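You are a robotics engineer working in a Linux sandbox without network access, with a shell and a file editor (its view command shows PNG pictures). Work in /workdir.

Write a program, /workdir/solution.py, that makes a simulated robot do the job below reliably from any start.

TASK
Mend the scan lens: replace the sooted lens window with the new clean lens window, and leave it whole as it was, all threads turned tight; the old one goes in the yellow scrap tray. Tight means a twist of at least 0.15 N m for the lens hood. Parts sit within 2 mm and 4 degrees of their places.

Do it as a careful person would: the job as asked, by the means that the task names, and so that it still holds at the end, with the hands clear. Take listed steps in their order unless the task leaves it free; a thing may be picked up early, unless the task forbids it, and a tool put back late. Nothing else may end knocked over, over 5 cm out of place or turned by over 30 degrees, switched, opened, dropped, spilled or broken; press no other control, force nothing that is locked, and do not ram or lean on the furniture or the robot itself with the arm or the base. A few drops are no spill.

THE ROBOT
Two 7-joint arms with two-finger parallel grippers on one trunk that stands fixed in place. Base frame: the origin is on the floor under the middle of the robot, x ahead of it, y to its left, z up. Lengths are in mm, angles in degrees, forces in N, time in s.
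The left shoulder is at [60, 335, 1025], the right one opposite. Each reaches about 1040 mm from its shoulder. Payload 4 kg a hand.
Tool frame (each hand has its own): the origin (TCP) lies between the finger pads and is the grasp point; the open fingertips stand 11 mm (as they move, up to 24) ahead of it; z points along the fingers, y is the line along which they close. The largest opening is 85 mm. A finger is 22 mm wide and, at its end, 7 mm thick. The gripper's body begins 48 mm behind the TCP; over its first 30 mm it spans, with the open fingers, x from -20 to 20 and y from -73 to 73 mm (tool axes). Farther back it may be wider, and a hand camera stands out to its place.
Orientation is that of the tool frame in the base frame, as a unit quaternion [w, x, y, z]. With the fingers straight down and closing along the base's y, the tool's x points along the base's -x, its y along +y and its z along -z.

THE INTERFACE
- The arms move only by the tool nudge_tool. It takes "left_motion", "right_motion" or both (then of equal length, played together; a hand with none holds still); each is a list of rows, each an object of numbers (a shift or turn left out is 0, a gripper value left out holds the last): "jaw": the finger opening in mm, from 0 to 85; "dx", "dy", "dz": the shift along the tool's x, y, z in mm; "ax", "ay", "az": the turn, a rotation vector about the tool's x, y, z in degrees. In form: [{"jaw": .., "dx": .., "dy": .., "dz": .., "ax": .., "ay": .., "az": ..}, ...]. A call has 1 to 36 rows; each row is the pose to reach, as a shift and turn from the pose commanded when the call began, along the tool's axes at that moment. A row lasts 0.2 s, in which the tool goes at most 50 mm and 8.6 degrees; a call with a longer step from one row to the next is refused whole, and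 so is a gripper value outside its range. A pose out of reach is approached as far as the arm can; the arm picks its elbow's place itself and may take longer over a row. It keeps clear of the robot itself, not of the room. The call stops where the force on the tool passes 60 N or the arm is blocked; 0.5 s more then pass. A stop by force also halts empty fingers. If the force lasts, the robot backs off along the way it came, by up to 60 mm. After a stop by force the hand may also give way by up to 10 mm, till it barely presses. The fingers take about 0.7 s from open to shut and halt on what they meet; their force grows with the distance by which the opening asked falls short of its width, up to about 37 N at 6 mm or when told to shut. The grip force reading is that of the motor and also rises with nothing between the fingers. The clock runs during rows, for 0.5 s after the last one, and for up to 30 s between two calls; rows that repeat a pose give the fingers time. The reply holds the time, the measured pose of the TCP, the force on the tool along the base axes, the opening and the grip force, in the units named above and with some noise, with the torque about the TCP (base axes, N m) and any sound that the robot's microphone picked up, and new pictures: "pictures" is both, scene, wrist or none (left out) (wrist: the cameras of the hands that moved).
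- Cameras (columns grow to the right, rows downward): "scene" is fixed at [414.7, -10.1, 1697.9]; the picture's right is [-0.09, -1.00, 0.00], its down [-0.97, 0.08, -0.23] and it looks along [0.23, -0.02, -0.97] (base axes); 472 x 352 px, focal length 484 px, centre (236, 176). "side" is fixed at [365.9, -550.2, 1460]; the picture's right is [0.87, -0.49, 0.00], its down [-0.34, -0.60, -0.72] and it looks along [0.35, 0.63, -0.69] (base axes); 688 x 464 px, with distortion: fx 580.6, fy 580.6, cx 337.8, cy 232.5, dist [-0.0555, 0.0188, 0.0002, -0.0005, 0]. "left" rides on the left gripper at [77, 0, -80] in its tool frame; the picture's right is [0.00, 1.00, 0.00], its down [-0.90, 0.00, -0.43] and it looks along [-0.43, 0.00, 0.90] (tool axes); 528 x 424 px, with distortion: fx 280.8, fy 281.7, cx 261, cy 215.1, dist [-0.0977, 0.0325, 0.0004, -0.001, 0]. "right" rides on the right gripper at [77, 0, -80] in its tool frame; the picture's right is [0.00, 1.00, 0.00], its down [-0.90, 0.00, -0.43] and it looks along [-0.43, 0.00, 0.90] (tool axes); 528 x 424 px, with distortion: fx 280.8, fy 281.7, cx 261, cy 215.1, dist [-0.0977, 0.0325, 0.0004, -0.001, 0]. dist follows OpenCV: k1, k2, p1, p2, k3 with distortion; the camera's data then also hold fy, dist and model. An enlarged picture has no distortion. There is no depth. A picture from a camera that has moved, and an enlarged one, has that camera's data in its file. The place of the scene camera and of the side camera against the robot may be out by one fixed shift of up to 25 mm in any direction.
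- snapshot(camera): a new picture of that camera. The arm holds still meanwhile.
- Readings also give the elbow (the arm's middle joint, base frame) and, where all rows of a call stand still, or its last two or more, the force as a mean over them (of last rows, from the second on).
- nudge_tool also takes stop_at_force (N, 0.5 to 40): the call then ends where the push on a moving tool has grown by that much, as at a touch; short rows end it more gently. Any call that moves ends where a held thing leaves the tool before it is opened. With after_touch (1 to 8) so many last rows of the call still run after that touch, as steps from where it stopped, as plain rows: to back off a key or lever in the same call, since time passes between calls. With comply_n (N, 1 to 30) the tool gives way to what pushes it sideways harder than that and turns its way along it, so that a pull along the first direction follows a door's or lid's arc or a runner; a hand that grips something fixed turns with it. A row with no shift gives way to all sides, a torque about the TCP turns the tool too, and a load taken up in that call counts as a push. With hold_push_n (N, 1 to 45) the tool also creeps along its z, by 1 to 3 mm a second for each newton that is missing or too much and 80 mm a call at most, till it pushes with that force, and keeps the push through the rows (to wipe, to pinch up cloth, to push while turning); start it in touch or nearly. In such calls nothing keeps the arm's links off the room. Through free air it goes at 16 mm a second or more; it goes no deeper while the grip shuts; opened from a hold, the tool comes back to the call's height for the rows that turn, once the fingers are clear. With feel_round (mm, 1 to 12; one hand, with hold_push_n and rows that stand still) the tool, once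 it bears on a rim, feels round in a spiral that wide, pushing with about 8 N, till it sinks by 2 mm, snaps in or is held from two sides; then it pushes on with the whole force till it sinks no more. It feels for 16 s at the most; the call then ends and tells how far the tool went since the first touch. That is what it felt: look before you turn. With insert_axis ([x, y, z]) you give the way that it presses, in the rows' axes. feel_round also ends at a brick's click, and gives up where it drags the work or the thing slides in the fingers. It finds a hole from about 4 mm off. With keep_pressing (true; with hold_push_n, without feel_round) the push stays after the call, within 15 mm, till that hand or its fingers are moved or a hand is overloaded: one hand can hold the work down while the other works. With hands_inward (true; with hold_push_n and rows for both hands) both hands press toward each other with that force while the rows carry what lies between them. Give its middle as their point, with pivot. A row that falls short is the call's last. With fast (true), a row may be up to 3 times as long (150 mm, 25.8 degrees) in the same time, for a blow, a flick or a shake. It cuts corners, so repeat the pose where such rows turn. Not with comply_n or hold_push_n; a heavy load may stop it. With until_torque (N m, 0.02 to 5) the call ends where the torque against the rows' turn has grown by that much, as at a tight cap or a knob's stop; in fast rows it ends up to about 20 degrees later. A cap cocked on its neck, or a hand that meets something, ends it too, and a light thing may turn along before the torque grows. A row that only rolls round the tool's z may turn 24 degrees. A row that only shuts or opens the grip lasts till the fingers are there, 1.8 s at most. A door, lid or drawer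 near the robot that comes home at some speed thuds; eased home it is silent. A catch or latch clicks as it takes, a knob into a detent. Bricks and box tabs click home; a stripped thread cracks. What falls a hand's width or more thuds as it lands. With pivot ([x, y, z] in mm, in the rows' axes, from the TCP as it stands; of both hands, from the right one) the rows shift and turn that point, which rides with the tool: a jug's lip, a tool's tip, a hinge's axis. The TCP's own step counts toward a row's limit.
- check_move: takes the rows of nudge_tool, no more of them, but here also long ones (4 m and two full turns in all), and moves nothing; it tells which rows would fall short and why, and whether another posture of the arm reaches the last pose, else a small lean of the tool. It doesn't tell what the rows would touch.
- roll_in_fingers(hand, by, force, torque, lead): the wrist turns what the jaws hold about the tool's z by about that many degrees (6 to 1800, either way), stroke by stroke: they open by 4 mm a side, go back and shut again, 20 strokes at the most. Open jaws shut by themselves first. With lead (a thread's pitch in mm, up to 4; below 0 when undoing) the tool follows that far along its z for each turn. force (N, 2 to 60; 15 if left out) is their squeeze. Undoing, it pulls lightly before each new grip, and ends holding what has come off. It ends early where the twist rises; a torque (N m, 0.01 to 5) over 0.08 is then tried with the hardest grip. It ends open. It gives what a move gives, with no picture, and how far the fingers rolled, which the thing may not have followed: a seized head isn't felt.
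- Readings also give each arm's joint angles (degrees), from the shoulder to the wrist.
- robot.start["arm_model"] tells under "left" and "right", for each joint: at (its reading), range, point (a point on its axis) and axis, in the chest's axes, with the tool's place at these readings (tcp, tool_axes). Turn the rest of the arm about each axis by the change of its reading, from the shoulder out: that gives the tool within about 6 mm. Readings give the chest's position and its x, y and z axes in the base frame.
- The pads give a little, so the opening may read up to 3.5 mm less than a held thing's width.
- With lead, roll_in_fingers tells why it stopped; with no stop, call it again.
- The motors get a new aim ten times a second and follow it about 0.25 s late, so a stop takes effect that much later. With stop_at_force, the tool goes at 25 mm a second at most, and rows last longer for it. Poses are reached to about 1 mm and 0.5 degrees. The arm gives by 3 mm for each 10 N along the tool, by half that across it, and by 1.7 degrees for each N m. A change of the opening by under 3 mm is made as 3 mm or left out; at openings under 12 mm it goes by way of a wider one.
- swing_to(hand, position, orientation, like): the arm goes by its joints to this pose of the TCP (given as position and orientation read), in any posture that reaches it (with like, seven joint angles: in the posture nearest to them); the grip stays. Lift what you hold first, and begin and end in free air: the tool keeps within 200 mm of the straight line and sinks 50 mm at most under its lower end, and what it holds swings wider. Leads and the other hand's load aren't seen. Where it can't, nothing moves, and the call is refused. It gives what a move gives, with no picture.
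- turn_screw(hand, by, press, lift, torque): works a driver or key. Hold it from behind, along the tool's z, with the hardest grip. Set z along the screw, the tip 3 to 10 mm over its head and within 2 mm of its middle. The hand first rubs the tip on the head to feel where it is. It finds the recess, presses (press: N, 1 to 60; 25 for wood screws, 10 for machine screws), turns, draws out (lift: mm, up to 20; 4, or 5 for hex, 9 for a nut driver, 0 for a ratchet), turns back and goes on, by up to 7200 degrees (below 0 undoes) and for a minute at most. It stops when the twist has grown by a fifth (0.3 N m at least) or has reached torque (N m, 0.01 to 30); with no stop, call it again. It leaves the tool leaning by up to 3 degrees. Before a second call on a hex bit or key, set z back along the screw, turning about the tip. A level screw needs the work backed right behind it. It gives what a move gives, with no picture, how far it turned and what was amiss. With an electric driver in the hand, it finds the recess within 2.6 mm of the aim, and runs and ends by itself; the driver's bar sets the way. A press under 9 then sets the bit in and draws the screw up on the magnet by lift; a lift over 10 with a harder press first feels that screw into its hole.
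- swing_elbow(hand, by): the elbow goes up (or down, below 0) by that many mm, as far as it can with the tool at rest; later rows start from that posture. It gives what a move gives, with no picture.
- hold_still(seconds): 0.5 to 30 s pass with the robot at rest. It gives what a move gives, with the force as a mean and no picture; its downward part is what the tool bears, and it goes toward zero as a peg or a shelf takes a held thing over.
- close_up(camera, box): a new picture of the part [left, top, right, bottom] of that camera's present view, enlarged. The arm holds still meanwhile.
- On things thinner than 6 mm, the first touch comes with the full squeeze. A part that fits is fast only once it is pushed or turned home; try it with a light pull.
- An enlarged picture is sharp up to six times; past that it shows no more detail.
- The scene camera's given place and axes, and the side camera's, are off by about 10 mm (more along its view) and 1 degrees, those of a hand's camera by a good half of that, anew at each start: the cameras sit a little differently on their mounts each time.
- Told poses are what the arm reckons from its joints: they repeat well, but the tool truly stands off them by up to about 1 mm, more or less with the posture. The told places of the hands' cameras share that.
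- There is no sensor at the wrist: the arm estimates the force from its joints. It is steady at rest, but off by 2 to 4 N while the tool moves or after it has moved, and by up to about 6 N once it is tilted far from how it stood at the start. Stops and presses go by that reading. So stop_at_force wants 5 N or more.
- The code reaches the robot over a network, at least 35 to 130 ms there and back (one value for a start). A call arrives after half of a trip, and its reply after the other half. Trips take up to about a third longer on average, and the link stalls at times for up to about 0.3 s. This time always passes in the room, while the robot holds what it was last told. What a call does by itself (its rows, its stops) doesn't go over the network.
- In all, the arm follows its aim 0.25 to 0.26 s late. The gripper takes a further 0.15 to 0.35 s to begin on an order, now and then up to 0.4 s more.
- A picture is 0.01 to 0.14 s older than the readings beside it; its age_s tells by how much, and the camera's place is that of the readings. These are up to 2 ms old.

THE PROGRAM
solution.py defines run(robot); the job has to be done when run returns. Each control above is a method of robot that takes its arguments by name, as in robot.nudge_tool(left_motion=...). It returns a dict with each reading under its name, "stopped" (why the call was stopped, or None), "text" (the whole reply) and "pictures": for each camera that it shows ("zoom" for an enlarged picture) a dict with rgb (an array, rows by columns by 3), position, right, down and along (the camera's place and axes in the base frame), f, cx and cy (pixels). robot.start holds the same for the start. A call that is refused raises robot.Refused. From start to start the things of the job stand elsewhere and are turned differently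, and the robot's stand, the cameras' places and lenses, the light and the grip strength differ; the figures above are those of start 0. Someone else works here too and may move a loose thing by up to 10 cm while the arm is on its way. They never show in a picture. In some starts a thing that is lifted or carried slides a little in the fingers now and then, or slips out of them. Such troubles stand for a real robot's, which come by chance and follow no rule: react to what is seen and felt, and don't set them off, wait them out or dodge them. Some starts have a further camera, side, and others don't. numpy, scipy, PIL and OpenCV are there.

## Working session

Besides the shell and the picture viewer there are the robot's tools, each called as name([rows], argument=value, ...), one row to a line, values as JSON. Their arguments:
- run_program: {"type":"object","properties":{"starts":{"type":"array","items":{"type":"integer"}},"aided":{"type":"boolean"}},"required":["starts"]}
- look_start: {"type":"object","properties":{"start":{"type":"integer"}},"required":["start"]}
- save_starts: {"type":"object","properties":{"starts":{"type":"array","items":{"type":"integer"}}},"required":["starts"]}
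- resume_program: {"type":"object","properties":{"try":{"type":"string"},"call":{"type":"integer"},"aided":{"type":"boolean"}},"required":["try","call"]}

Start 0 reads:
clock: 0.0
left_position: [490.4, 233.0, 1039.6]
left_orientation: [0.0, 0.001, 1.0, 0.0]
left_contact_force: [0.0, 0.0, 0.0]
left_torque: [0.0, 0.0, 0.0]
left_width: 85.3
left_finger_force: 0.1
left_joint angles: [-4.1, 20.7, -24.1, 84.2, 8.6, 76.9, 159.6]
left_elbow: [204.9, 346.0, 1419.0]
right_position: [431.7, -159.3, 1065.9]
right_orientation: [0.001, 0.0, 1.0, 0.0]
right_contact_force: [0.0, 0.0, 0.0]
right_torque: [0.0, 0.0, 0.0]
right_width: 85.3
right_finger_force: 0.0
right_joint angles: [-7.1, 18.7, -43.9, 85.9, 13.0, 80.6, 142.6]
right_elbow: [188.9, -353.0, 1425.1]
chest position: [-0.0, -0.1, 1024.9]
chest axes: [[1.0, 0.0, 0.0], [0.0, 1.0, 0.0], [0.0, 0.0, 1.0]]
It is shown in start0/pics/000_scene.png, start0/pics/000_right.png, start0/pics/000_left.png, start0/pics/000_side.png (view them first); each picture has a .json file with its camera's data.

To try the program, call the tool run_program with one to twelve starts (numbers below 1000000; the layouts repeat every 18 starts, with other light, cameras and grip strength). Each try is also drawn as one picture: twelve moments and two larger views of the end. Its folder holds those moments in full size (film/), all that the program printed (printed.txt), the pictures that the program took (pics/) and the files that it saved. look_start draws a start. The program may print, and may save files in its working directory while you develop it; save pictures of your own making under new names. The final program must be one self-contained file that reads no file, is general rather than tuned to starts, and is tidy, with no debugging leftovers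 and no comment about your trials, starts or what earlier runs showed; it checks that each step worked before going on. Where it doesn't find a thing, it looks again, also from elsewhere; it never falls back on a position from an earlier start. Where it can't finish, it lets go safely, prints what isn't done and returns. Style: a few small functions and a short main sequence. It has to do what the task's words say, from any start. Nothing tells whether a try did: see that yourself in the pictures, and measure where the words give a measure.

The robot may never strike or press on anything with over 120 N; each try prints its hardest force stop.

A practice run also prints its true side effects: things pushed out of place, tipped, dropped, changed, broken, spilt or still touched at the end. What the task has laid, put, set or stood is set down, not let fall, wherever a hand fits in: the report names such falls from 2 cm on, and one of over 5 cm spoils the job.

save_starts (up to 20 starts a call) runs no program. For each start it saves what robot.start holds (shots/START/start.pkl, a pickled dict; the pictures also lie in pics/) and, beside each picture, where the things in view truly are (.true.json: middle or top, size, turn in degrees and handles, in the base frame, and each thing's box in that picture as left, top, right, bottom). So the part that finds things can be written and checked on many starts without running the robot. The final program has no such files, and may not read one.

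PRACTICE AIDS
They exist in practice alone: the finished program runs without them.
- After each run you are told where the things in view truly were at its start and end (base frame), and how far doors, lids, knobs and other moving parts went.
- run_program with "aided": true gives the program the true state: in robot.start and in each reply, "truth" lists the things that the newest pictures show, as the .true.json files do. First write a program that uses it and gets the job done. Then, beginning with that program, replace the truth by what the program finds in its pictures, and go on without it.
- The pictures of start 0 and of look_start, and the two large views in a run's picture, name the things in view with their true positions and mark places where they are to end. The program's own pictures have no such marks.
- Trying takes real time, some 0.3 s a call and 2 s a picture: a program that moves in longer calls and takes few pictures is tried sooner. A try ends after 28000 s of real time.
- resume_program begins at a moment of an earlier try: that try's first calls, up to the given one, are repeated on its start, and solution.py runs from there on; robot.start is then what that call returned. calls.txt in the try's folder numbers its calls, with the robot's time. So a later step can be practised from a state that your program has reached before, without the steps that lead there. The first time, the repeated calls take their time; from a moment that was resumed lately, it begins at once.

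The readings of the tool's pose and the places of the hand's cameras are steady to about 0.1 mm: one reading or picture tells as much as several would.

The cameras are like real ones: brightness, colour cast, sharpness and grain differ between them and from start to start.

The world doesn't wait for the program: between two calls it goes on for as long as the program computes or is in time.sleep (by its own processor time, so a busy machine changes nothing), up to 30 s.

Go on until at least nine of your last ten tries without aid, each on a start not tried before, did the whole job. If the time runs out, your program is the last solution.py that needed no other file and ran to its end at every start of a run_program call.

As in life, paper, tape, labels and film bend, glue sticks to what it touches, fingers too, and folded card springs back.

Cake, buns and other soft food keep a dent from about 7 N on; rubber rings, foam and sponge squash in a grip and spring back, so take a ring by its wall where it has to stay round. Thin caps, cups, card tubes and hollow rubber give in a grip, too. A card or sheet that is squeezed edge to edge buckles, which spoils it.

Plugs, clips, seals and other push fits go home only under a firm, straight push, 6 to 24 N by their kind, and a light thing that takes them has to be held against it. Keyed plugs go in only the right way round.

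```bash
cd /workdir; ls -laR . | head -50; cat start0/pics/*.json; nproc; python3 -V
```

```text
.:
total 16
drwxr-xr-x  4 agent agent 4096 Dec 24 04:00 .
drwxr-xr-x 22 root  root  4096 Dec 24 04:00 ..
drwxr-xr-x  2 agent agent 4096 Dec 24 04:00 pics
drwxr-xr-x  3 agent agent 4096 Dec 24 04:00 start0

./pics:
total 8
drwxr-xr-x 2 agent agent 4096 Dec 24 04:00 .
drwxr-xr-x 4 agent agent 4096 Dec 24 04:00 ..

./start0:
total 12
drwxr-xr-x 3 agent agent 4096 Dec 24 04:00 .
drwxr-xr-x 4 agent agent 4096 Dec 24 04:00 ..
drwxr-xr-x 2 agent agent 4096 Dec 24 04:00 pics

./start0/pics:
total 1372
drwxr-xr-x 2 agent agent   4096 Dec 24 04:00 .
drwxr-xr-x 3 agent agent   4096 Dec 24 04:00 ..
-rw-r--r-- 1 agent agent    272 Jan  1  1970 000_left.json
-rw-r--r-- 1 agent agent 261215 Jan  1  1970 000_left.png
-rw-r--r-- 1 agent agent    271 Jan  1  1970 000_right.json
-rw-r--r-- 1 agent agent 336812 Jan  1  1970 000_right.png
-rw-r--r-- 1 agent agent    197 Jan  1  1970 000_scene.json
-rw-r--r-- 1 agent agent 272410 Jan  1  1970 000_scene.png
-rw-r--r-- 1 agent agent    272 Jan  1  1970 000_side.json
-rw-r--r-- 1 agent agent 500569 Jan  1  1970 000_side.png
{"position": [413.4, 234.3, 1120.1], "right": [0.0031, 1.0, 0.0005], "down": [0.9017, -0.0031, 0.4322], "along": [0.4322, -0.0008, -0.9017], "f": 280.8, "cx": 261.0, "cy": 215.1, "fy": 281.7, "dist": [-0.0977, 0.0325, 0.0004, -0.001, 0], "model": "radial", "age_s": 0.042}{"position": [354.8, -159.9, 1146.0], "right": [0.0002, 1.0, 0.0009], "down": [0.9018, -0.0005, 0.4322], "along": [0.4322, 0.0007, -0.9018], "f": 280.8, "cx": 261.0, "cy": 215.1, "fy": 281.7, "dist": [-0.0977, 0.0325, 0.0004, -0.001, 0], "model": "radial", "age_s": 0.04}{"position": [414.7, -10.1, 1697.9], "right": [-0.0859, -0.9963, 0.0], "down": [-0.9701, 0.0836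, -0.2278], "along": [0.2269, -0.0196, -0.9737], "f": 483.6, "cx": 236.0, "cy": 176.0, "age_s": 0.032}{"position": [365.9, -550.2, 1460.0], "right": [0.8717, -0.49, 0.0], "down": [-0.3395, -0.6041, -0.721], "along": [0.3533, 0.6285, -0.693], "f": 580.6, "cx": 337.8, "cy": 232.5, "fy": 580.6, "dist": [-0.0555, 0.0188, 0.0002, -0.0005, 0], "model": "radial", "age_s": 0.023}2
Python 3.13.15
```

View /workdir/start0/pics/000_scene.png

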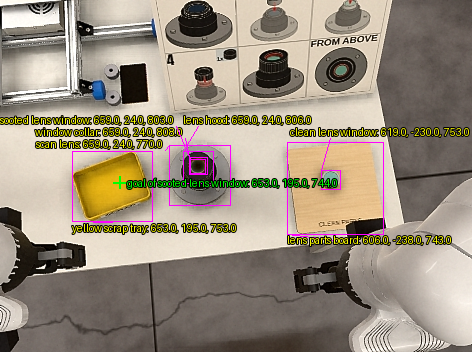

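View /workdir/start0/pics/000_right.png

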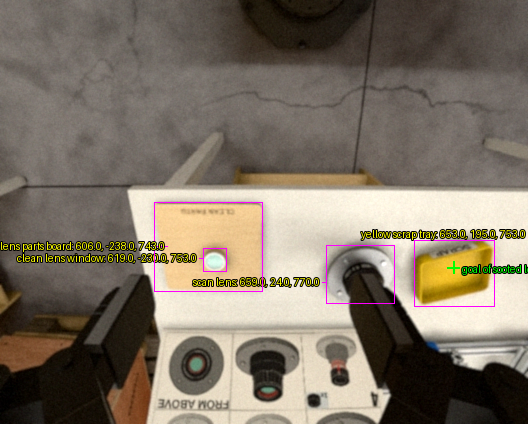

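View /workdir/start0/pics/000_left.png

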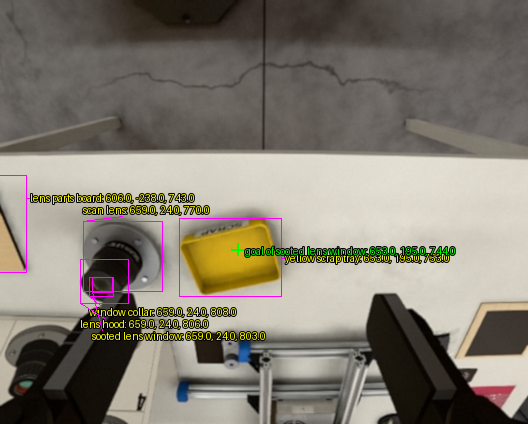

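View /workdir/start0/pics/000_side.png

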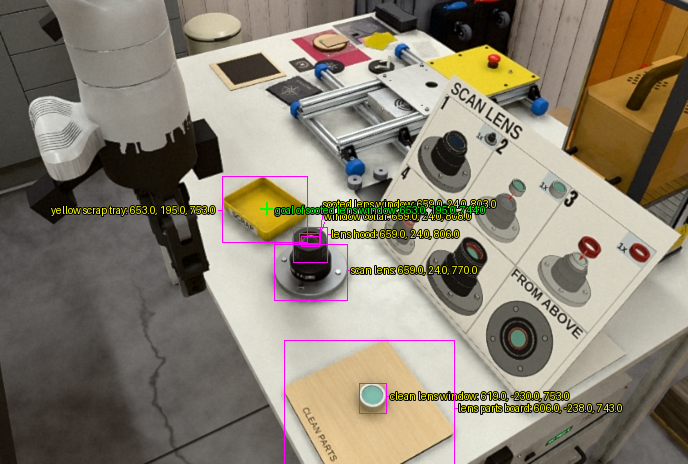

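save_starts(starts=[0,1,2,3,4,5,6,7,8,9,10,11,12,13,14,15,16,17])

```text
shots/0: start.pkl, pics/000_scene.true.json, pics/000_right.true.json, pics/000_left.true.json, pics/000_side.true.json
shots/1: start.pkl, pics/000_scene.true.json, pics/000_right.true.json, pics/000_left.true.json, pics/000_side.true.json
shots/2: start.pkl, pics/000_scene.true.json, pics/000_right.true.json, pics/000_left.true.json, pics/000_side.true.json
shots/3: start.pkl, pics/000_scene.true.json, pics/000_right.true.json, pics/000_left.true.json, pics/000_side.true.json
shots/4: start.pkl, pics/000_scene.true.json, pics/000_right.true.json, pics/000_left.true.json, pics/000_side.true.json
shots/5: start.pkl, pics/000_scene.true.json, pics/000_right.true.json, pics/000_left.true.json, pics/000_side.true.json
shots/6: start.pkl, pics/000_scene.true.json, pics/000_right.true.json, pics/000_left.true.json, pics/000_side.true.json
shots/7: start.pkl, pics/000_scene.true.json, pics/000_right.true.json, pics/000_left.true.json, pics/000_side.true.json
shots/8: start.pkl, pics/000_scene.true.json, pics/000_right.true.json, pics/000_left.true.json, pics/000_side.true.json
shots/9: start.pkl, pics/000_scene.true.json, pics/000_right.true.json, pics/000_left.true.json, pics/000_side.true.json
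shots/10: start.pkl, pics/000_scene.true.json, pics/000_right.true.json, pics/000_left.true.json, pics/000_side.true.json
shots/11: start.pkl, pics/000_scene.true.json, pics/000_right.true.json, pics/000_left.true.json, pics/000_side.true.json
shots/12: start.pkl, pics/000_scene.true.json, pics/000_right.true.json, pics/000_left.true.json, pics/000_side.true.json
shots/13: start.pkl, pics/000_scene.true.json, pics/000_right.true.json, pics/000_left.true.json, pics/000_side.true.json
shots/14: start.pkl, pics/000_scene.true.json, pics/000_right.true.json, pics/000_left.true.json, pics/000_side.true.json
shots/15: start.pkl, pics/000_scene.true.json, pics/000_right.true.json, pics/000_left.true.json, pics/000_side.true.json
shots/16: start.pkl, pics/000_scene.true.json, pics/000_right.true.json, pics/000_left.true.json, pics/000_side.true.json
shots/17: start.pkl, pics/000_scene.true.json, pics/000_right.true.json, pics/000_left.true.json, pics/000_side.true.json
```

```bash
cd /workdir; ls -R shots | head -40; cat shots/0/pics/*scene*.true.json
```

```text
shots:
0
1
10
11
12
13
14
15
16
17
2
3
4
5
6
7
8
9

shots/0:
pics
start.pkl

shots/0/pics:
000_left.json
000_left.png
000_left.true.json
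000_right.json
000_right.png
000_right.true.json
000_scene.json
000_scene.png
000_scene.true.json
000_side.json
000_side.png
000_side.true.json

shots/1:
pics
{"time_s": 0.0, "things": [{"name": "scan lens", "centre": [659.0, 24.0, 770.0], "size": [120.0, 120.0, 61.0], "yaw": -92.0, "tilt": 0, "foot_top_z": [740.0, 801.0], "box": [169, 145, 230, 205]}, {"name": "clean lens window", "centre": [619.0, -230.0, 753.0], "size": [36.0, 36.0, 15.0], "yaw": -103.0, "tilt": 0, "foot_top_z": [746.0, 761.0], "box": [321, 170, 340, 189]}, {"name": "window collar", "centre": [659.0, 24.0, 808.0], "size": [44.0, 44.0, 14.0], "yaw": -92.0, "tilt": 0, "foot_top_z": [801.0, 815.0], "box": [189, 157, 207, 174]}, {"name": "lens hood", "centre": [659.0, 24.0, 806.0], "size": [54.0, 54.0, 26.0], "yaw": -92.0, "tilt": 0, "foot_top_z": [793.0, 819.0], "box": [183, 151, 213, 183]}, {"name": "sooted lens window", "centre": [659.0, 24.0, 803.0], "size": [36.0, 36.0, 15.0], "yaw": -92.0, "tilt": 0, "foot_top_z": [796.0, 811.0], "box": [190, 159, 205, 173]}, {"name": "lens scrap", "top": [653.0, 195.0, 744.0], "size": [124.0, 94.0], "yaw": -75.0}, {"name": "yellow scrap tray", "centre": [653.0, 195.0, 753.0], "size": [130.0, 100.0, 26.0], "yaw": -75.0, "tilt": 0, "foot_top_z": [740.0, 766.0], "box": [72, 151, 152, 221]}, {"name": "lens parts board", "centre": [606.0, -238.0, 743.0], "size": [170.0, 170.0, 6.0], "yaw": -90.0, "tilt": 0, "foot_top_z": [740.0, 746.0], "box": [287, 142, 383, 234]}]}
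```

```bash
cd /workdir; cat > dump.py <<'E'
import json,pickle,glob,sys
for s in range(18):
    st=pickle.load(open(f'shots/{s}/start.pkl','rb'))
    th={}
    for f in glob.glob(f'shots/{s}/pics/*.true.json'):
        for t in json.load(open(f))['things']: th[t['name']]=t
    print(s, list(st['pictures']), st['left_position'], st['right_position'], st['chest position'], st['pictures']['scene']['position'], st['pictures']['scene']['rgb'].shape, st['pictures']['scene']['f'], st['pictures']['left']['rgb'].shape,st['pictures']['left']['f'])
    for n,t in sorted(th.items()):
        print('    ',n,t.get('centre',t.get('top')),t['size'],t['yaw'],t.get('foot_top_z'))
E
python3 dump.py; python3 -c "
import pickle
st=pickle.load(open('shots/0/start.pkl','rb'))
for k,v in st.items():
    if k!='pictures': print(k,':',v)
for k,v in st['pictures'].items(): print(k,{a:b for a,b in v.items() if a!='rgb'})
"
```

```text
0 ['scene', 'right', 'left', 'side'] [490.4, 233.0, 1039.6] [431.7, -159.3, 1065.9] [-0.0, -0.1, 1024.9] [ 414.7  -10.1 1697.9] (352, 472, 3) 483.6 (424, 528, 3) 280.8
     clean lens window [619.0, -230.0, 753.0] [36.0, 36.0, 15.0] -103.0 [746.0, 761.0]
     lens hood [659.0, 24.0, 806.0] [54.0, 54.0, 26.0] -92.0 [793.0, 819.0]
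     lens parts board [606.0, -238.0, 743.0] [170.0, 170.0, 6.0] -90.0 [740.0, 746.0]
     lens scrap [653.0, 195.0, 744.0] [124.0, 94.0] -75.0 None
     scan lens [659.0, 24.0, 770.0] [120.0, 120.0, 61.0] -92.0 [740.0, 801.0]
     sooted lens window [659.0, 24.0, 803.0] [36.0, 36.0, 15.0] -92.0 [796.0, 811.0]
     window collar [659.0, 24.0, 808.0] [44.0, 44.0, 14.0] -92.0 [801.0, 815.0]
     yellow scrap tray [653.0, 195.0, 753.0] [130.0, 100.0, 26.0] -75.0 [740.0, 766.0]
1 ['scene', 'right', 'left', 'side'] [513.0, 180.2, 1017.3] [480.4, -253.5, 1053.9] [0.1, -0.1, 1025.0] [ 365.2  168.8 1691.3] (352, 472, 3) 483.6 (424, 528, 3) 280.8
stopped : None
text : clock: 0.0
left_position: [490.4, 233.0, 1039.6]
left_orientation: [0.0, 0.001, 1.0, 0.0]
left_contact_force: [0.0, 0.0, 0.0]
left_torque: [0.0, 0.0, 0.0]
left_width: 85.3
left_finger_force: 0.1
left_joint angles: [-4.1, 20.7, -24.1, 84.2, 8.6, 76.9, 159.6]
left_elbow: [204.9, 346.0, 1419.0]
right_position: [431.7, -159.3, 1065.9]
right_orientation: [0.001, 0.0, 1.0, 0.0]
right_contact_force: [0.0, 0.0, 0.0]
right_torque: [0.0, 0.0, 0.0]
right_width: 85.3
right_finger_force: 0.0
right_joint angles: [-7.1, 18.7, -43.9, 85.9, 13.0, 80.6, 142.6]
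right_elbow: [188.9, -353.0, 1425.1]
chest position: [-0.0, -0.1, 1024.9]
chest axes: [[1.0, 0.0, 0.0], [0.0, 1.0, 0.0], [0.0, 0.0, 1.0]]
clock : 0.0
left_position : [490.4, 233.0, 1039.6]
left_orientation : [0.0, 0.001, 1.0, 0.0]
left_contact_force : [0.0, 0.0, 0.0]
left_torque : [0.0, 0.0, 0.0]
left_width : 85.3
left_finger_force : 0.1
left_joint angles : [-4.1, 20.7, -24.1, 84.2, 8.6, 76.9, 159.6]
left_elbow : [204.9, 346.0, 1419.0]
right_position : [431.7, -159.3, 1065.9]
right_orientation : [0.001, 0.0, 1.0, 0.0]
right_contact_force : [0.0, 0.0, 0.0]
right_torque : [0.0, 0.0, 0.0]
right_width : 85.3
right_finger_force : 0.0
right_joint angles : [-7.1, 18.7, -43.9, 85.9, 13.0, 80.6, 142.6]
right_elbow : [188.9, -353.0, 1425.1]
chest position : [-0.0, -0.1, 1024.9]
chest axes : [[1.0, 0.0, 0.0], [0.0, 1.0, 0.0], [0.0, 0.0, 1.0]]
arm_model : {'left': {'at': [-4.11, 20.7, -24.07, 84.19, 8.55, 76.88, 159.62], 'range': [[-175.0, 175.0], [-126.0, 126.0], [-175.0, 175.0], [2.0, 145.0], [-175.0, 175.0], [-117.0, 117.0], [-175.0, 175.0]], 'point': [[60.0, 330.0, -128.4], [59.6, 335.4, 0.0], [133.3, 347.1, 196.8], [205.5, 346.4, 394.5], [393.6, 269.3, 348.3], [490.2, 233.0, 324.3], [490.3, 232.9, 156.8]], 'axis': [[0.0, 0.0, -1.0], [-0.0717, 0.9974, 0.0], [0.3525, 0.0253, 0.9355], [0.3152, 0.938, -0.1442], [0.9123, -0.3413, -0.2264], [0.3506, 0.9365, 0.0007], [0.0008, 0.0004, -1.0]], 'slides': [False, False, False, False, False, False, False], 'tcp': [490.4, 232.9, 14.8], 'tool_axes': [[-1.0, 0.0025, -0.0008], [0.0025, 1.0, 0.0004], [0.0008, 0.0004, -1.0]]}, 'right': {'at': [-7.1, 18.68, -43.94, 85.87, 13.03, 80.61, 142.58], 'range': [[-175.0, 175.0], [-126.0, 126.0], [-175.0, 175.0], [2.0, 145.0], [-175.0, 175.0], [-117.0, 117.0], [-175.0, 175.0]], 'point': [[60.0, -330.0, -128.4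], [59.3, -335.3, 0.0], [125.4, -350.0, 199.3], [188.7, -353.2, 400.0], [348.4, -223.1, 367.7], [431.3, -159.5, 350.6], [431.4, -159.2, 183.1]], 'axis': [[0.0, 0.0, 1.0], [0.1236, 0.9923, 0.0], [-0.3178, 0.0396, -0.9473], [-0.5633, 0.7958, 0.2222], [-0.7836, -0.5998, 0.1618], [-0.6079, 0.794, -0.0002], [-0.0012, -0.0007, 1.0]], 'slides': [False, False, False, False, False, False, False], 'tcp': [431.6, -159.1, 41.1], 'tool_axes': [[-1.0, -0.0002, -0.0012], [-0.0002, 1.0, 0.0007], [0.0012, 0.0007, -1.0]]}}
scene {'position': array([ 414.7,  -10.1, 1697.9]), 'right': array([-0.0859, -0.9963,  0.    ]), 'down': array([-0.9701,  0.0836, -0.2278]), 'along': array([ 0.2269, -0.0196, -0.9737]), 'f': 483.6, 'cx': 236.0, 'cy': 176.0, 'age_s': 0.032}
right {'position': array([ 354.8, -159.9, 1146. ]), 'right': array([2.e-04, 1.e+00, 9.e-04]), 'down': array([ 9.018e-01, -5.000e-04,  4.322e-01]), 'along': array([ 4.322e-01,  7.000e-04, -9.018e-01]), 'f': 280.8, 'cx': 261.0, 'cy': 215.1, 'fy': 281.7, 'dist': array([-0.0977,  0.0325,  0.0004, -0.001 ,  0.    ]), 'model': 'radial', 'age_s': 0.04}
left {'position': array([ 413.4,  234.3, 1120.1]), 'right': array([3.1e-03, 1.0e+00, 5.0e-04]), 'down': array([ 0.9017, -0.0031,  0.4322]), 'along': array([ 4.322e-01, -8.000e-04, -9.017e-01]), 'f': 280.8, 'cx': 261.0, 'cy': 215.1, 'fy': 281.7, 'dist': array([-0.0977,  0.0325,  0.0004, -0.001 ,  0.    ]), 'model': 'radial', 'age_s': 0.042}
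side {'position': array([ 365.9, -550.2, 1460. ]), 'right': array([ 0.8717, -0.49  ,  0.    ]), 'down': array([-0.3395, -0.6041, -0.721 ]), 'along': array([ 0.3533,  0.6285, -0.693 ]), 'f': 580.6, 'cx': 337.8, 'cy': 232.5, 'fy': 580.6, 'dist': array([-0.0555,  0.0188,  0.0002, -0.0005,  0.    ]), 'model': 'radial', 'age_s': 0.023}Traceback (most recent call last):
  File "/workdir/dump.py", line 9, in <module>
    print('    ',n,t.get('centre',t.get('top')),t['size'],t['yaw'],t.get('foot_top_z'))
                                                ~^^^^^^^^
KeyError: 'size'
```

```bash
cd /workdir; cat > mont.py <<'E'
import sys
from PIL import Image
def mont(files,out,cols,w,h):
    rows=(len(files)+cols-1)//cols
    M=Image.new('RGB',(cols*w,rows*h))
    for i,f in enumerate(files):
        im=Image.open(f).convert('RGB') if isinstance(f,str) else f
        s=min(w/im.width,h/im.height)
        M.paste(im.resize((int(im.width*s),int(im.height*s)),Image.LANCZOS),((i%cols)*w,(i//cols)*h))
    M.save(out)
if __name__=='__main__':
    mont(sys.argv[5:],sys.argv[1],int(sys.argv[2]),int(sys.argv[3]),int(sys.argv[4]))
E
python3 mont.py pics/m.png 3 480 360 $(for i in 0 1 2 3 4 5 6 7 8; do echo shots/$i/pics/000_scene.png; done)
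```

```text
(no output)
```

View /workdir/pics/m.png

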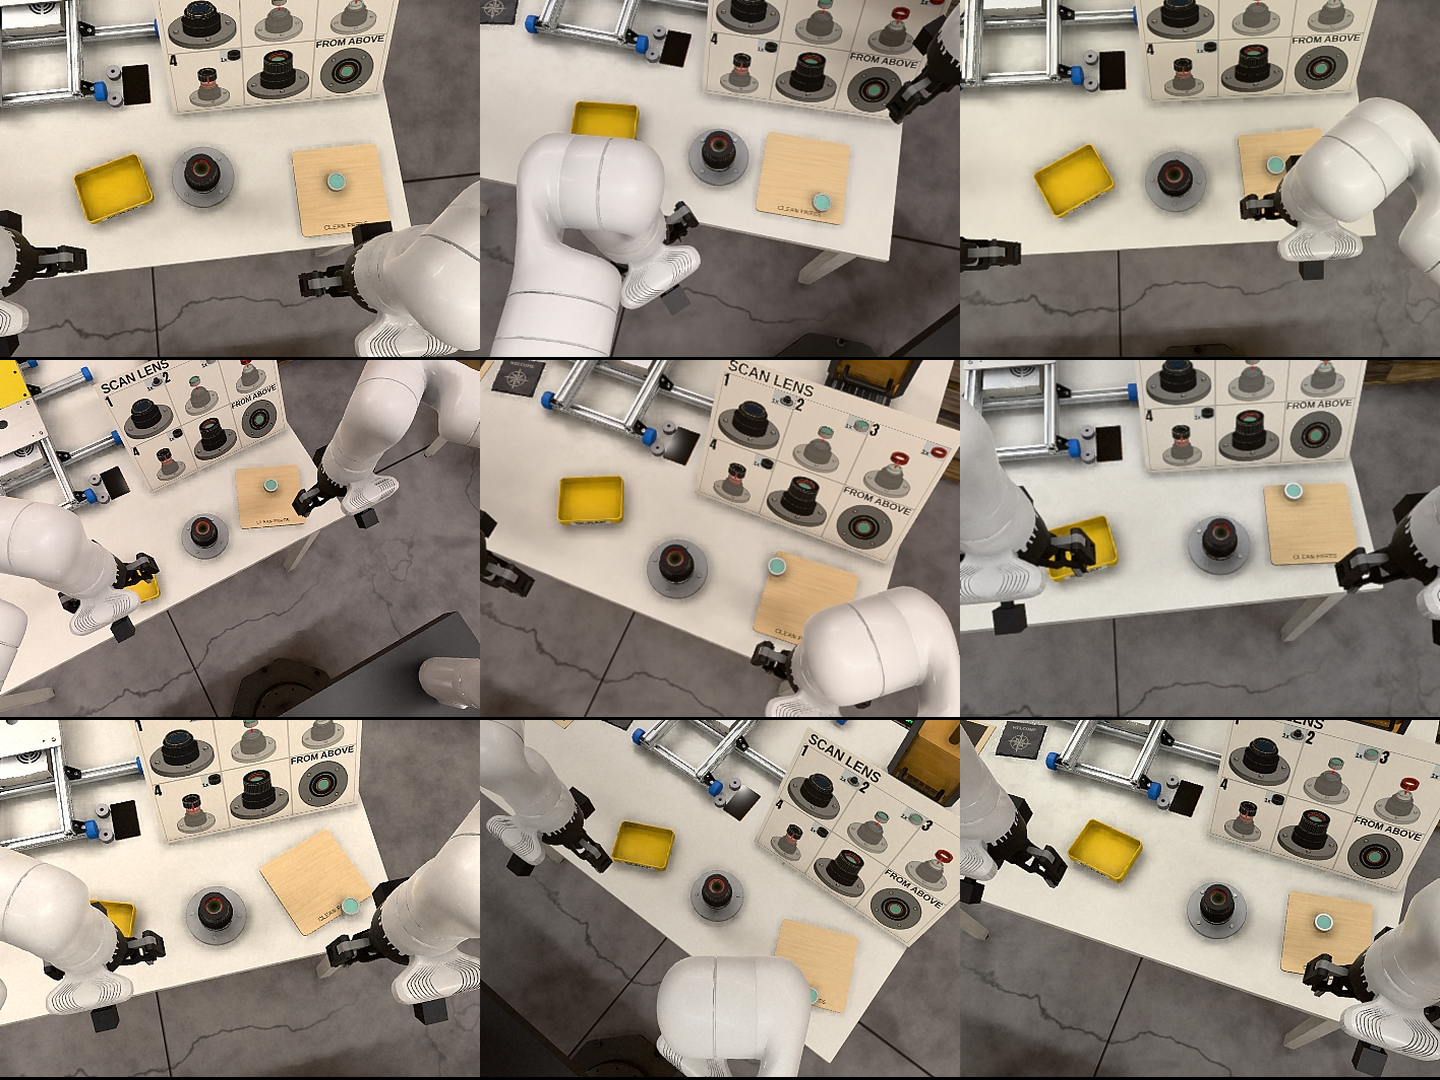

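```bash
cd /workdir; cat > dump.py <<'E'
import json,pickle,glob,sys
for s in range(18):
    st=pickle.load(open(f'shots/{s}/start.pkl','rb'))
    th={}
    for f in glob.glob(f'shots/{s}/pics/*.true.json'):
        for t in json.load(open(f))['things']:
            if 'size' in t or t['name'] not in th: th[t['name']]=t
    print(s, len(st['pictures']), st['left_position'], st['right_position'], st['chest position'][2],st['pictures']['scene']['position'], st['pictures']['scene']['f'], st['pictures']['left']['f'])
    print('   ',' | '.join(f"{n.split()[0]+n.split()[-1][0]} {[int(v) for v in t.get('centre',t.get('top',[]))]} {t.get('yaw')}" if 'size' in t else str(t) for n,t in sorted(th.items()) if n not in('lens scrap','window collar','sooted lens window')))
    print('   ',[t['size'] for n,t in sorted(th.items()) if 'size' in t]) if s in(1,5,11) else 0
E
python3 dump.py
```

```text
0 4 [490.4, 233.0, 1039.6] [431.7, -159.3, 1065.9] 1024.9 [ 414.7  -10.1 1697.9] 483.6 280.8
    cleanw [619, -230, 753] -103.0 | lensh [659, 24, 806] -92.0 | lensb [606, -238, 743] -90.0 | scanl [659, 24, 770] -92.0 | yellowt [653, 195, 753] -75.0
1 4 [513.0, 180.2, 1017.3] [480.4, -253.5, 1053.9] 1025.0 [ 365.2  168.8 1691.3] 483.6 280.8
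    {'name': 'amber laser shield', 'centre': [846.0, -457.0, 1060.0], 'handles': [[787.0, -398.0, 963.0]], 'moves': 'slides', 'axis': [0.0, 0.0, 1.0], 'now': 165.0, 'shut_open': [0.0, 165.0], 'box': [107, -6, 224, 106]} | cleanw [469, -143, 753] -96.0 | lensh [660, -29, 806] -123.0 | lensb [533, -148, 743] -133.0 | scanl [660, -29, 770] -123.0 | scanl [732, -300, 873] -133.0 | yellowt [840, 131, 753] -128.0
    [[36.0, 36.0, 15.0], [54.0, 54.0, 26.0], [170.0, 170.0, 6.0], [124.0, 94.0], [120.0, 120.0, 61.0], [420.0, 193.0, 265.0], [36.0, 36.0, 15.0], [44.0, 44.0, 14.0], [130.0, 100.0, 26.0]]
2 4 [475.2, 264.7, 1085.0] [522.8, -146.1, 999.6] 1024.9 [ 424.7   -6.1 1707.7] 483.6 280.8
    cleanw [646, -177, 753] 98.0 | lensh [626, 21, 806] -51.0 | lensb [633, -196, 743] -87.0 | scanl [626, 21, 770] -51.0 | scanl [890, -140, 873] -90.0 | yellowt [637, 217, 753] -63.0
3 4 [513.1, 178.6, 1027.1] [495.1, -224.5, 1004.8] 1024.8 [ 330.2   42.7 1692.6] 370.2 280.8
    cleanw [660, -221, 753] 98.0 | greys [838, 183, 748] -90.0 | lensh [619, -6, 806] -95.0 | lensb [640, -207, 743] -113.0 | scanl [619, -6, 770] -95.0 | scanl [890, -140, 873] -90.0 | yellowt [591, 214, 753] -98.0
4 4 [478.1, 257.7, 1038.3] [513.5, -178.3, 1008.1] 1024.7 [ 424.8  -90.9 1699.6] 483.6 280.8
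    cleanw [731, -96, 753] -126.0 | lensh [655, 85, 806] -43.0 | lensb [689, -173, 743] -86.0 | scanl [655, 85, 770] -43.0 | scanl [919, -90, 873] -90.0 | yellowt [722, 308, 753] -65.0
5 4 [488.5, 238.4, 1066.2] [427.0, -171.0, 1092.2] 1024.8 [ 290.8   76.2 1659.6] 483.6 280.8
    cleanw [711, -173, 753] 157.0 | lensh [615, -12, 806] -84.0 | lensb [645, -198, 743] -93.0 | scanl [615, -12, 770] -84.0 | yellowt [634, 254, 753] -78.0
    [[36.0, 36.0, 15.0], [54.0, 54.0, 26.0], [170.0, 170.0, 6.0], [124.0, 94.0], [120.0, 120.0, 61.0], [36.0, 36.0, 15.0], [44.0, 44.0, 14.0], [130.0, 100.0, 26.0]]
6 4 [507.3, 195.6, 1009.8] [435.9, -146.7, 1081.4] 1024.8 [ 339.2   45.8 1707.8] 483.6 280.8
    cleanw [574, -217, 753] 155.0 | greys [838, 233, 748] -90.0 | lensh [617, 45, 806] -61.0 | lensb [645, -167, 743] -71.0 | metalc [869, 191, 743] -90.0 | scanl [617, 45, 770] -61.0 | yellowt [645, 273, 753] -108.0
7 4 [500.0, 212.4, 1026.8] [432.6, -155.8, 1088.9] 1024.9 [ 413.4 -156.1 1723.9] 441.0 280.8
    cleanw [584, -251, 753] 98.0 | greys [838, 183, 748] -90.0 | lensh [642, 41, 806] -100.0 | lensb [646, -219, 743] -68.0 | scanl [642, 41, 770] -100.0 | yellowt [633, 252, 753] -65.0
8 4 [502.5, 205.9, 1016.4] [463.0, -284.7, 1060.9] 1024.9 [ 310.6 -146.5 1675.1] 476.1 280.8
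    cleanw [675, -267, 753] -91.0 | greys [838, 133, 748] -90.0 | lensh [634, -58, 806] -78.0 | lensb [655, -283, 743] -81.0 | scanl [634, -58, 770] -78.0 | yellowt [683, 205, 753] -99.0
9 4 [506.1, 286.2, 1015.2] [490.8, -234.1, 1052.7] 1024.8 [ 463.    64.3 1693.3] 411.0 280.8
    cleanw [665, -180, 753] 131.0 | lensh [649, 33, 806] -134.0 | lensb [734, -184, 743] -91.0 | scanl [649, 33, 770] -134.0 | yellowt [686, 213, 753] -93.0
10 4 [433.1, 154.6, 1093.6] [495.5, -223.8, 1014.5] 1024.8 [ 601.8  315.9 1666. ] 423.3 280.8
    {'name': 'amber laser shield', 'centre': [846.0, -457.0, 1060.0], 'handles': [[787.0, -398.0, 963.0]], 'moves': 'slides', 'axis': [0.0, 0.0, 1.0], 'now': 165.0, 'shut_open': [0.0, 165.0], 'box': [503, 19, 642, 181]} | cleanw [540, -95, 753] 74.0 | filterp [516, -361, 628] -45.0 | lensh [665, 7, 806] -142.0 | lensb [532, -192, 743] -148.0 | scanl [665, 7, 770] -142.0 | scanl [737, -316, 873] -134.0
11 4 [448.8, 100.1, 1085.7] [448.2, -307.7, 1033.0] 1024.9 [ 424.5   -7.3 1678.2] 412.7 280.8
    cleanw [731, -263, 753] -14.0 | lensh [647, -88, 806] -138.0 | lensb [676, -293, 743] -83.0 | scanl [647, -88, 770] -138.0 | yellowt [670, 98, 753] -112.0
    [[36.0, 36.0, 15.0], [54.0, 54.0, 26.0], [170.0, 170.0, 6.0], [124.0, 94.0], [120.0, 120.0, 61.0], [36.0, 36.0, 15.0], [44.0, 44.0, 14.0], [130.0, 100.0, 26.0]]
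12 4 [473.2, 266.2, 1038.9] [504.0, -201.6, 1016.2] 1024.8 [ 312.1   67.2 1666.9] 483.6 280.8
    cleanw [690, -166, 753] -144.0 | lensh [660, 23, 806] -81.0 | lensb [713, -245, 743] -81.0 | scanl [660, 23, 770] -81.0 | yellowt [727, 231, 753] -119.0
13 4 [440.6, 131.0, 1085.2] [420.3, -186.9, 1071.3] 1024.9 [ 376.9  -59.3 1728.6] 435.0 280.8
    cleanw [564, -261, 752] -26.0 | lensh [614, -51, 806] -136.0 | lensb [657, -263, 743] -98.0 | scanl [614, -51, 770] -136.0 | yellowt [676, 182, 753] -67.0
14 4 [450.2, 92.3, 1033.8] [446.6, -309.7, 1063.0] 1024.7 [ 699.   -73.6 1717. ] 483.6 280.8
    cleanw [689, -361, 753] -114.0 | lensh [612, -122, 806] -106.0 | lensb [655, -337, 743] -91.0 | scanl [612, -122, 770] -106.0 | yellowt [611, 123, 753] -100.0
15 4 [517.3, 167.4, 1034.9] [480.3, -255.0, 1073.1] 1024.7 [ 369.   -74.  1681.7] 483.6 280.8
    cleanw [618, -219, 753] -27.0 | greys [838, 133, 748] -90.0 | lensh [631, -82, 806] -118.0 | lensb [671, -293, 743] -101.0 | scanl [631, -82, 770] -118.0 | yellowt [643, 125, 753] -130.0
16 4 [481.2, 253.6, 1008.5] [455.6, -62.4, 994.1] 1024.7 [ 444.2  193.6 1718.3] 483.6 280.8
    cleanw [673, -75, 753] -176.0 | lensh [738, 114, 806] -53.0 | lensb [669, -141, 743] -81.0 | scanl [738, 114, 770] -53.0 | yellowt [700, 370, 753] -105.0
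17 4 [509.5, 188.9, 1046.7] [462.9, -284.8, 1026.1] 1024.8 [ 374.4   86.4 1688.8] 370.8 280.8
    cleanw [730, -256, 753] -86.0 | lensh [615, -77, 806] -86.0 | lensb [659, -318, 743] -81.0 | scanl [615, -77, 770] -86.0 | yellowt [585, 92, 753] -95.0
```

```bash
cd /workdir; cat > base.py <<'E'
import numpy as np, cv2, pickle
from scipy.spatial.transform import Rotation as Rot
DOWN = np.diag([-1.0, 1.0, -1.0])
def rz(d): return Rot.from_euler('z', d, degrees=True).as_matrix()
def ry(d): return Rot.from_euler('y', d, degrees=True).as_matrix()
class Arm:
    def __init__(s, robot, hand):
        s.robot, s.hand = robot, hand
        s.take(robot.start)
    def take(s, r):
        s.r = r
        h = s.hand
        if h+'_position' not in r: return r
        s.p = np.array(r[h+'_position']); q = r[h+'_orientation']
        s.R = Rot.from_quat([*q[1:], q[0]]).as_matrix()
        s.w = r[h+'_width']; s.F = np.array(r[h+'_contact_force']); s.T = np.array(r[h+'_torque'])
        return r
    def rows(s, p, R=None, jaw=None, step=45, turn=8):
        R = s.R if R is None else R
        d = s.R.T @ (np.array(p) - s.p)
        a = Rot.from_matrix(s.R.T @ R).as_rotvec(degrees=True)
        n = int(max(1, np.ceil(np.linalg.norm(d)/step), np.ceil(np.linalg.norm(a)/turn)))
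        rows = [dict(zip(('dx','dy','dz','ax','ay','az'), map(float, np.r_[d, a]*(i+1)/n))) for i in range(n)]
        if jaw is not None:
            for r in rows: r['jaw'] = jaw
        return rows
    def nudge(s, rows, **k):
        return s.take(s.robot.nudge_tool(**{s.hand+'_motion': rows}, **k))
    def go(s, p, R=None, jaw=None, step=45, turn=8, **k):
        return s.nudge(s.rows(p, R, jaw, step, turn), **k)
    def log(s, tag):
        h=s.hand
        print(tag, 't', s.r.get('clock'), 'p', s.p, 'rv', np.round(Rot.from_matrix(s.R@DOWN.T).as_rotvec(degrees=True),1), 'w', s.w, 'g', s.r[h+'_finger_force'], 'F', s.F, 'T', s.T, 'j7', s.r[h+'_joint angles'][6], 'stop', s.r['stopped'])
def project(pic, P):
    d = np.atleast_2d(P) - pic['position']
    z = d @ pic['along']
    x, y = d @ pic['right']/z, d @ pic['down']/z
    if pic.get('dist') is not None:
        k1,k2,p1,p2,k3 = pic['dist']; r2 = x*x+y*y; g = 1+k1*r2+k2*r2*r2+k3*r2**3
        x, y = x*g+2*p1*x*y+p2*(r2+2*x*x), y*g+p1*(r2+2*y*y)+2*p2*x*y
    return np.c_[pic['cx']+pic['f']*x, pic['cy']+pic.get('fy', pic['f'])*y]
def zoom(robot, cam, pic, P, rad):
    u, v = project(pic, P)[0]
    h = rad*pic['f']/((np.array(P)-pic['position'])@pic['along'])
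    H,W = pic['rgb'].shape[:2]
    box = [int(max(0,u-h)), int(max(0,v-h)), int(min(W,u+h)), int(min(H,v+h))]
    return robot.close_up(camera=cam, box=box)
def truth(r):
    return {t['name']: t for t in r['truth']} if isinstance(r['truth'], list) else r['truth']
E
cat > e1.py <<'E'
def run(robot):
    print(robot.start['truth'])
    A = Arm(robot, 'right')
    st = robot.start['pictures']
    r = robot.close_up(camera='side', box=[370, 60, 688, 400]); print(r['text']); print({k:v for k,v in r['pictures']['zoom'].items() if k!='rgb'}, r['pictures']['zoom']['rgb'].shape)
    L = np.array([659,24,800.]); C = np.array([619,-230,753.])
    zoom(robot,'side',st['side'],L,70)
    A.go([640,-140,1010], ry(-25)@DOWN); A.log('sheet')
    r = robot.snapshot(camera='right'); pic = r['pictures']['right']; print(r['text'])
    for y in (0,-140,-280):
        for (x,z) in ((925,920),(840,800)):
            zoom(robot,'right',pic,[x,y,z],80)
    A.go([640,-100,950], DOWN)
    A.go([630,24,880], DOWN); A.log('lens')
    pic = robot.snapshot(camera='right')['pictures']['right']
    zoom(robot,'right',pic,L,50)
    A.go([600,-230,880], DOWN)
    A.go([600,-230,820], DOWN); A.log('win')
    pic = robot.snapshot(camera='right')['pictures']['right']
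    zoom(robot,'right',pic,C,30)
E
cat base.py e1.py > solution.py
```

```text
(no output)
```

run_program(starts=[0], aided=true)

```text
start 0: the program ran to its end; ended at 8 s after 18 calls; force stops 0; side effects: none; picture: runs/002_start0/film.png
truly, at the start (base frame, mm): scan lens middle [659.0, 24.0, 770.0], turned -92.0 degrees; clean lens window middle [619.0, -230.0, 753.0], turned -103.0 degrees; window collar middle [659.0, 24.0, 808.0], turned -92.0 degrees; lens hood middle [659.0, 24.0, 806.0], turned -92.0 degrees; sooted lens window middle [659.0, 24.0, 803.0], turned -92.0 degrees; lens scrap top [653.0, 195.0, 744.0], turned -75.0 degrees; yellow scrap tray middle [653.0, 195.0, 753.0], turned -75.0 degrees; lens parts board middle [606.0, -238.0, 743.0], turned -90.0 degrees
truly, at the end (base frame, mm): scan lens middle [659.0, 24.0, 770.0], turned -92.0 degrees; clean lens window middle [619.0, -230.0, 753.0], turned -103.0 degrees; window collar middle [659.0, 24.0, 808.0], turned -92.0 degrees; lens hood middle [659.0, 24.0, 806.0], turned -92.0 degrees; sooted lens window middle [659.0, 24.0, 803.0], turned -92.0 degrees; lens scrap top [653.0, 195.0, 744.0], turned -75.0 degrees; lens parts board middle [606.0, -238.0, 743.0], turned -90.0 degrees; filter plug middle [770.0, -341.0, 628.0], turned 0.0 degrees; scan lens leaflet middle [890.0, -140.0, 873.0], turned -90.0 degrees; yellow scrap tray middle [653.0, 195.0, 753.0], turned -75.0 degrees
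truly, parts that move: amber laser shield slides from 0 (shut) to 165 (open) mm: 165 at the start, 165 to 165 on the way, 165 at the end
[{'name': 'scan lens', 'centre': [659.0, 24.0, 770.0], 'size': [120.0, 120.0, 61.0], 'yaw': -92.0, 'tilt': 0, 'foot_top_z': [740.0, 801.0]}, {'name': 'clean lens window', 'centre': [619.0, -230.0, 753.0], 'size': [36.0, 36.0, 15.0], 'yaw': -103.0, 'tilt': 0, 'foot_top_z': [746.0, 761.0]}, {'name': 'window collar', 'centre': [659.0, 24.0, 808.0], 'size': [44.0, 44.0, 14.0], 'yaw': -92.0, 'tilt': 0, 'foot_top_z': [801.0, 815.0]}, {'name': 'lens hood', 'centre': [659.0, 24.0, 806.0], 'size': [54.0, 54.0, 26.0], 'yaw': -92.0, 'tilt': 0, 'foot_top_z': [793.0, 819.0]}, {'name': 'sooted lens window', 'centre': [659.0, 24.0, 803.0], 'size': [36.0, 36.0, 15.0], 'yaw': -92.0, 'tilt': 0, 'foot_top_z': [796.0, 811.0]}, {'name': 'lens scrap', 'top': [653.0, 195.0, 744.0], 'size': [124.0, 94.0], 'yaw': -75.0}, {'name': 'yellow scrap tray', 'centre': [653.0, 195.0, 753.0], 'size': [130.0, 100.0, 26.0], 'yaw': -75.0, 'tilt': 0, 'foot_top_z': [740.0, 766.0]}, {'name': 'lens parts board', 'centre': [606.0, -238.0, 743.0], 'size': [170.0, 170.0, 6.0], 'yaw': -90.0, 'tilt': 0, 'foot_top_z': [740.0, 746.0]}]
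1.32 times; it has an f, cx and cy of its own
{'position': array([ 365.9, -550.2, 1460. ]), 'right': array([ 0.8717, -0.49  ,  0.    ]), 'down': array([-0.3395, -0.6041, -0.721 ]), 'along': array([ 0.3533,  0.6285, -0.693 ]), 'f': 765.6, 'cx': 210.4, 'cy': 232.7, 'age_s': 0.026} (459, 688, 3)
sheet t 1.7 p [ 639.4 -139.7 1009.1] rv [ -0.2 -24.6   0. ] w 85.3 g 0.1 F [ 0.7 -0.5 -1.5] T [-0.05 -0.06  0.02] j7 133.5 stop None
taken
lens t 5.1 p [628.7  24.  879.1] rv [-0.1  0.1  0.2] w 85.3 g 0.2 F [ 0.6 -0.4  0.2] T [ 0.06  0.1  -0.03] j7 137.1 stop None
win t 7.9 p [ 600.4 -231.1  819.9] rv [-0.1  0.1 -0.1] w 85.3 g 0.4 F [0.2 0.8 1.2] T [-0.15  0.24 -0.09] j7 146.9 stop None
```

```bash
cd /workdir; ls runs/002_start0 runs/002_start0/pics; cat runs/002_start0/calls.txt | cut -c1-200; P=runs/002_start0/pics; python3 mont.py pics/m.png 3 500 440 $(ls $P/*.png | sed -n 5,30p)
```

```text
runs/002_start0:
calls.txt
film
film.png
pics
printed.txt
solution.py

runs/002_start0/pics:
000_left.json
000_left.png
000_right.json
000_right.png
000_scene.json
000_scene.png
000_side.json
000_side.png
001_zoom.json
001_zoom.png
002_zoom.json
002_zoom.png
004_right.json
004_right.png
005_zoom.json
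005_zoom.png
006_zoom.json
006_zoom.png
007_zoom.json
007_zoom.png
008_zoom.json
008_zoom.png
009_zoom.json
009_zoom.png
010_zoom.json
010_zoom.png
014_right.json
014_right.png
015_zoom.json
015_zoom.png
018_right.json
018_right.png
019_zoom.json
019_zoom.png
1 0.1 s close_up
2 0.1 s close_up
3 1.7 s nudge_tool
4 1.8 s snapshot
5 1.9 s close_up
6 1.9 s close_up
7 2.0 s close_up
8 2.0 s close_up
9 2.1 s close_up
10 2.2 s close_up
11 3.5 s nudge_tool
12 5.1 s nudge_tool
13 5.1 s snapshot
14 5.2 s close_up
15 6.9 s nudge_tool
16 7.9 s nudge_tool
17 8.0 s snapshot
18 8.0 s close_up
```

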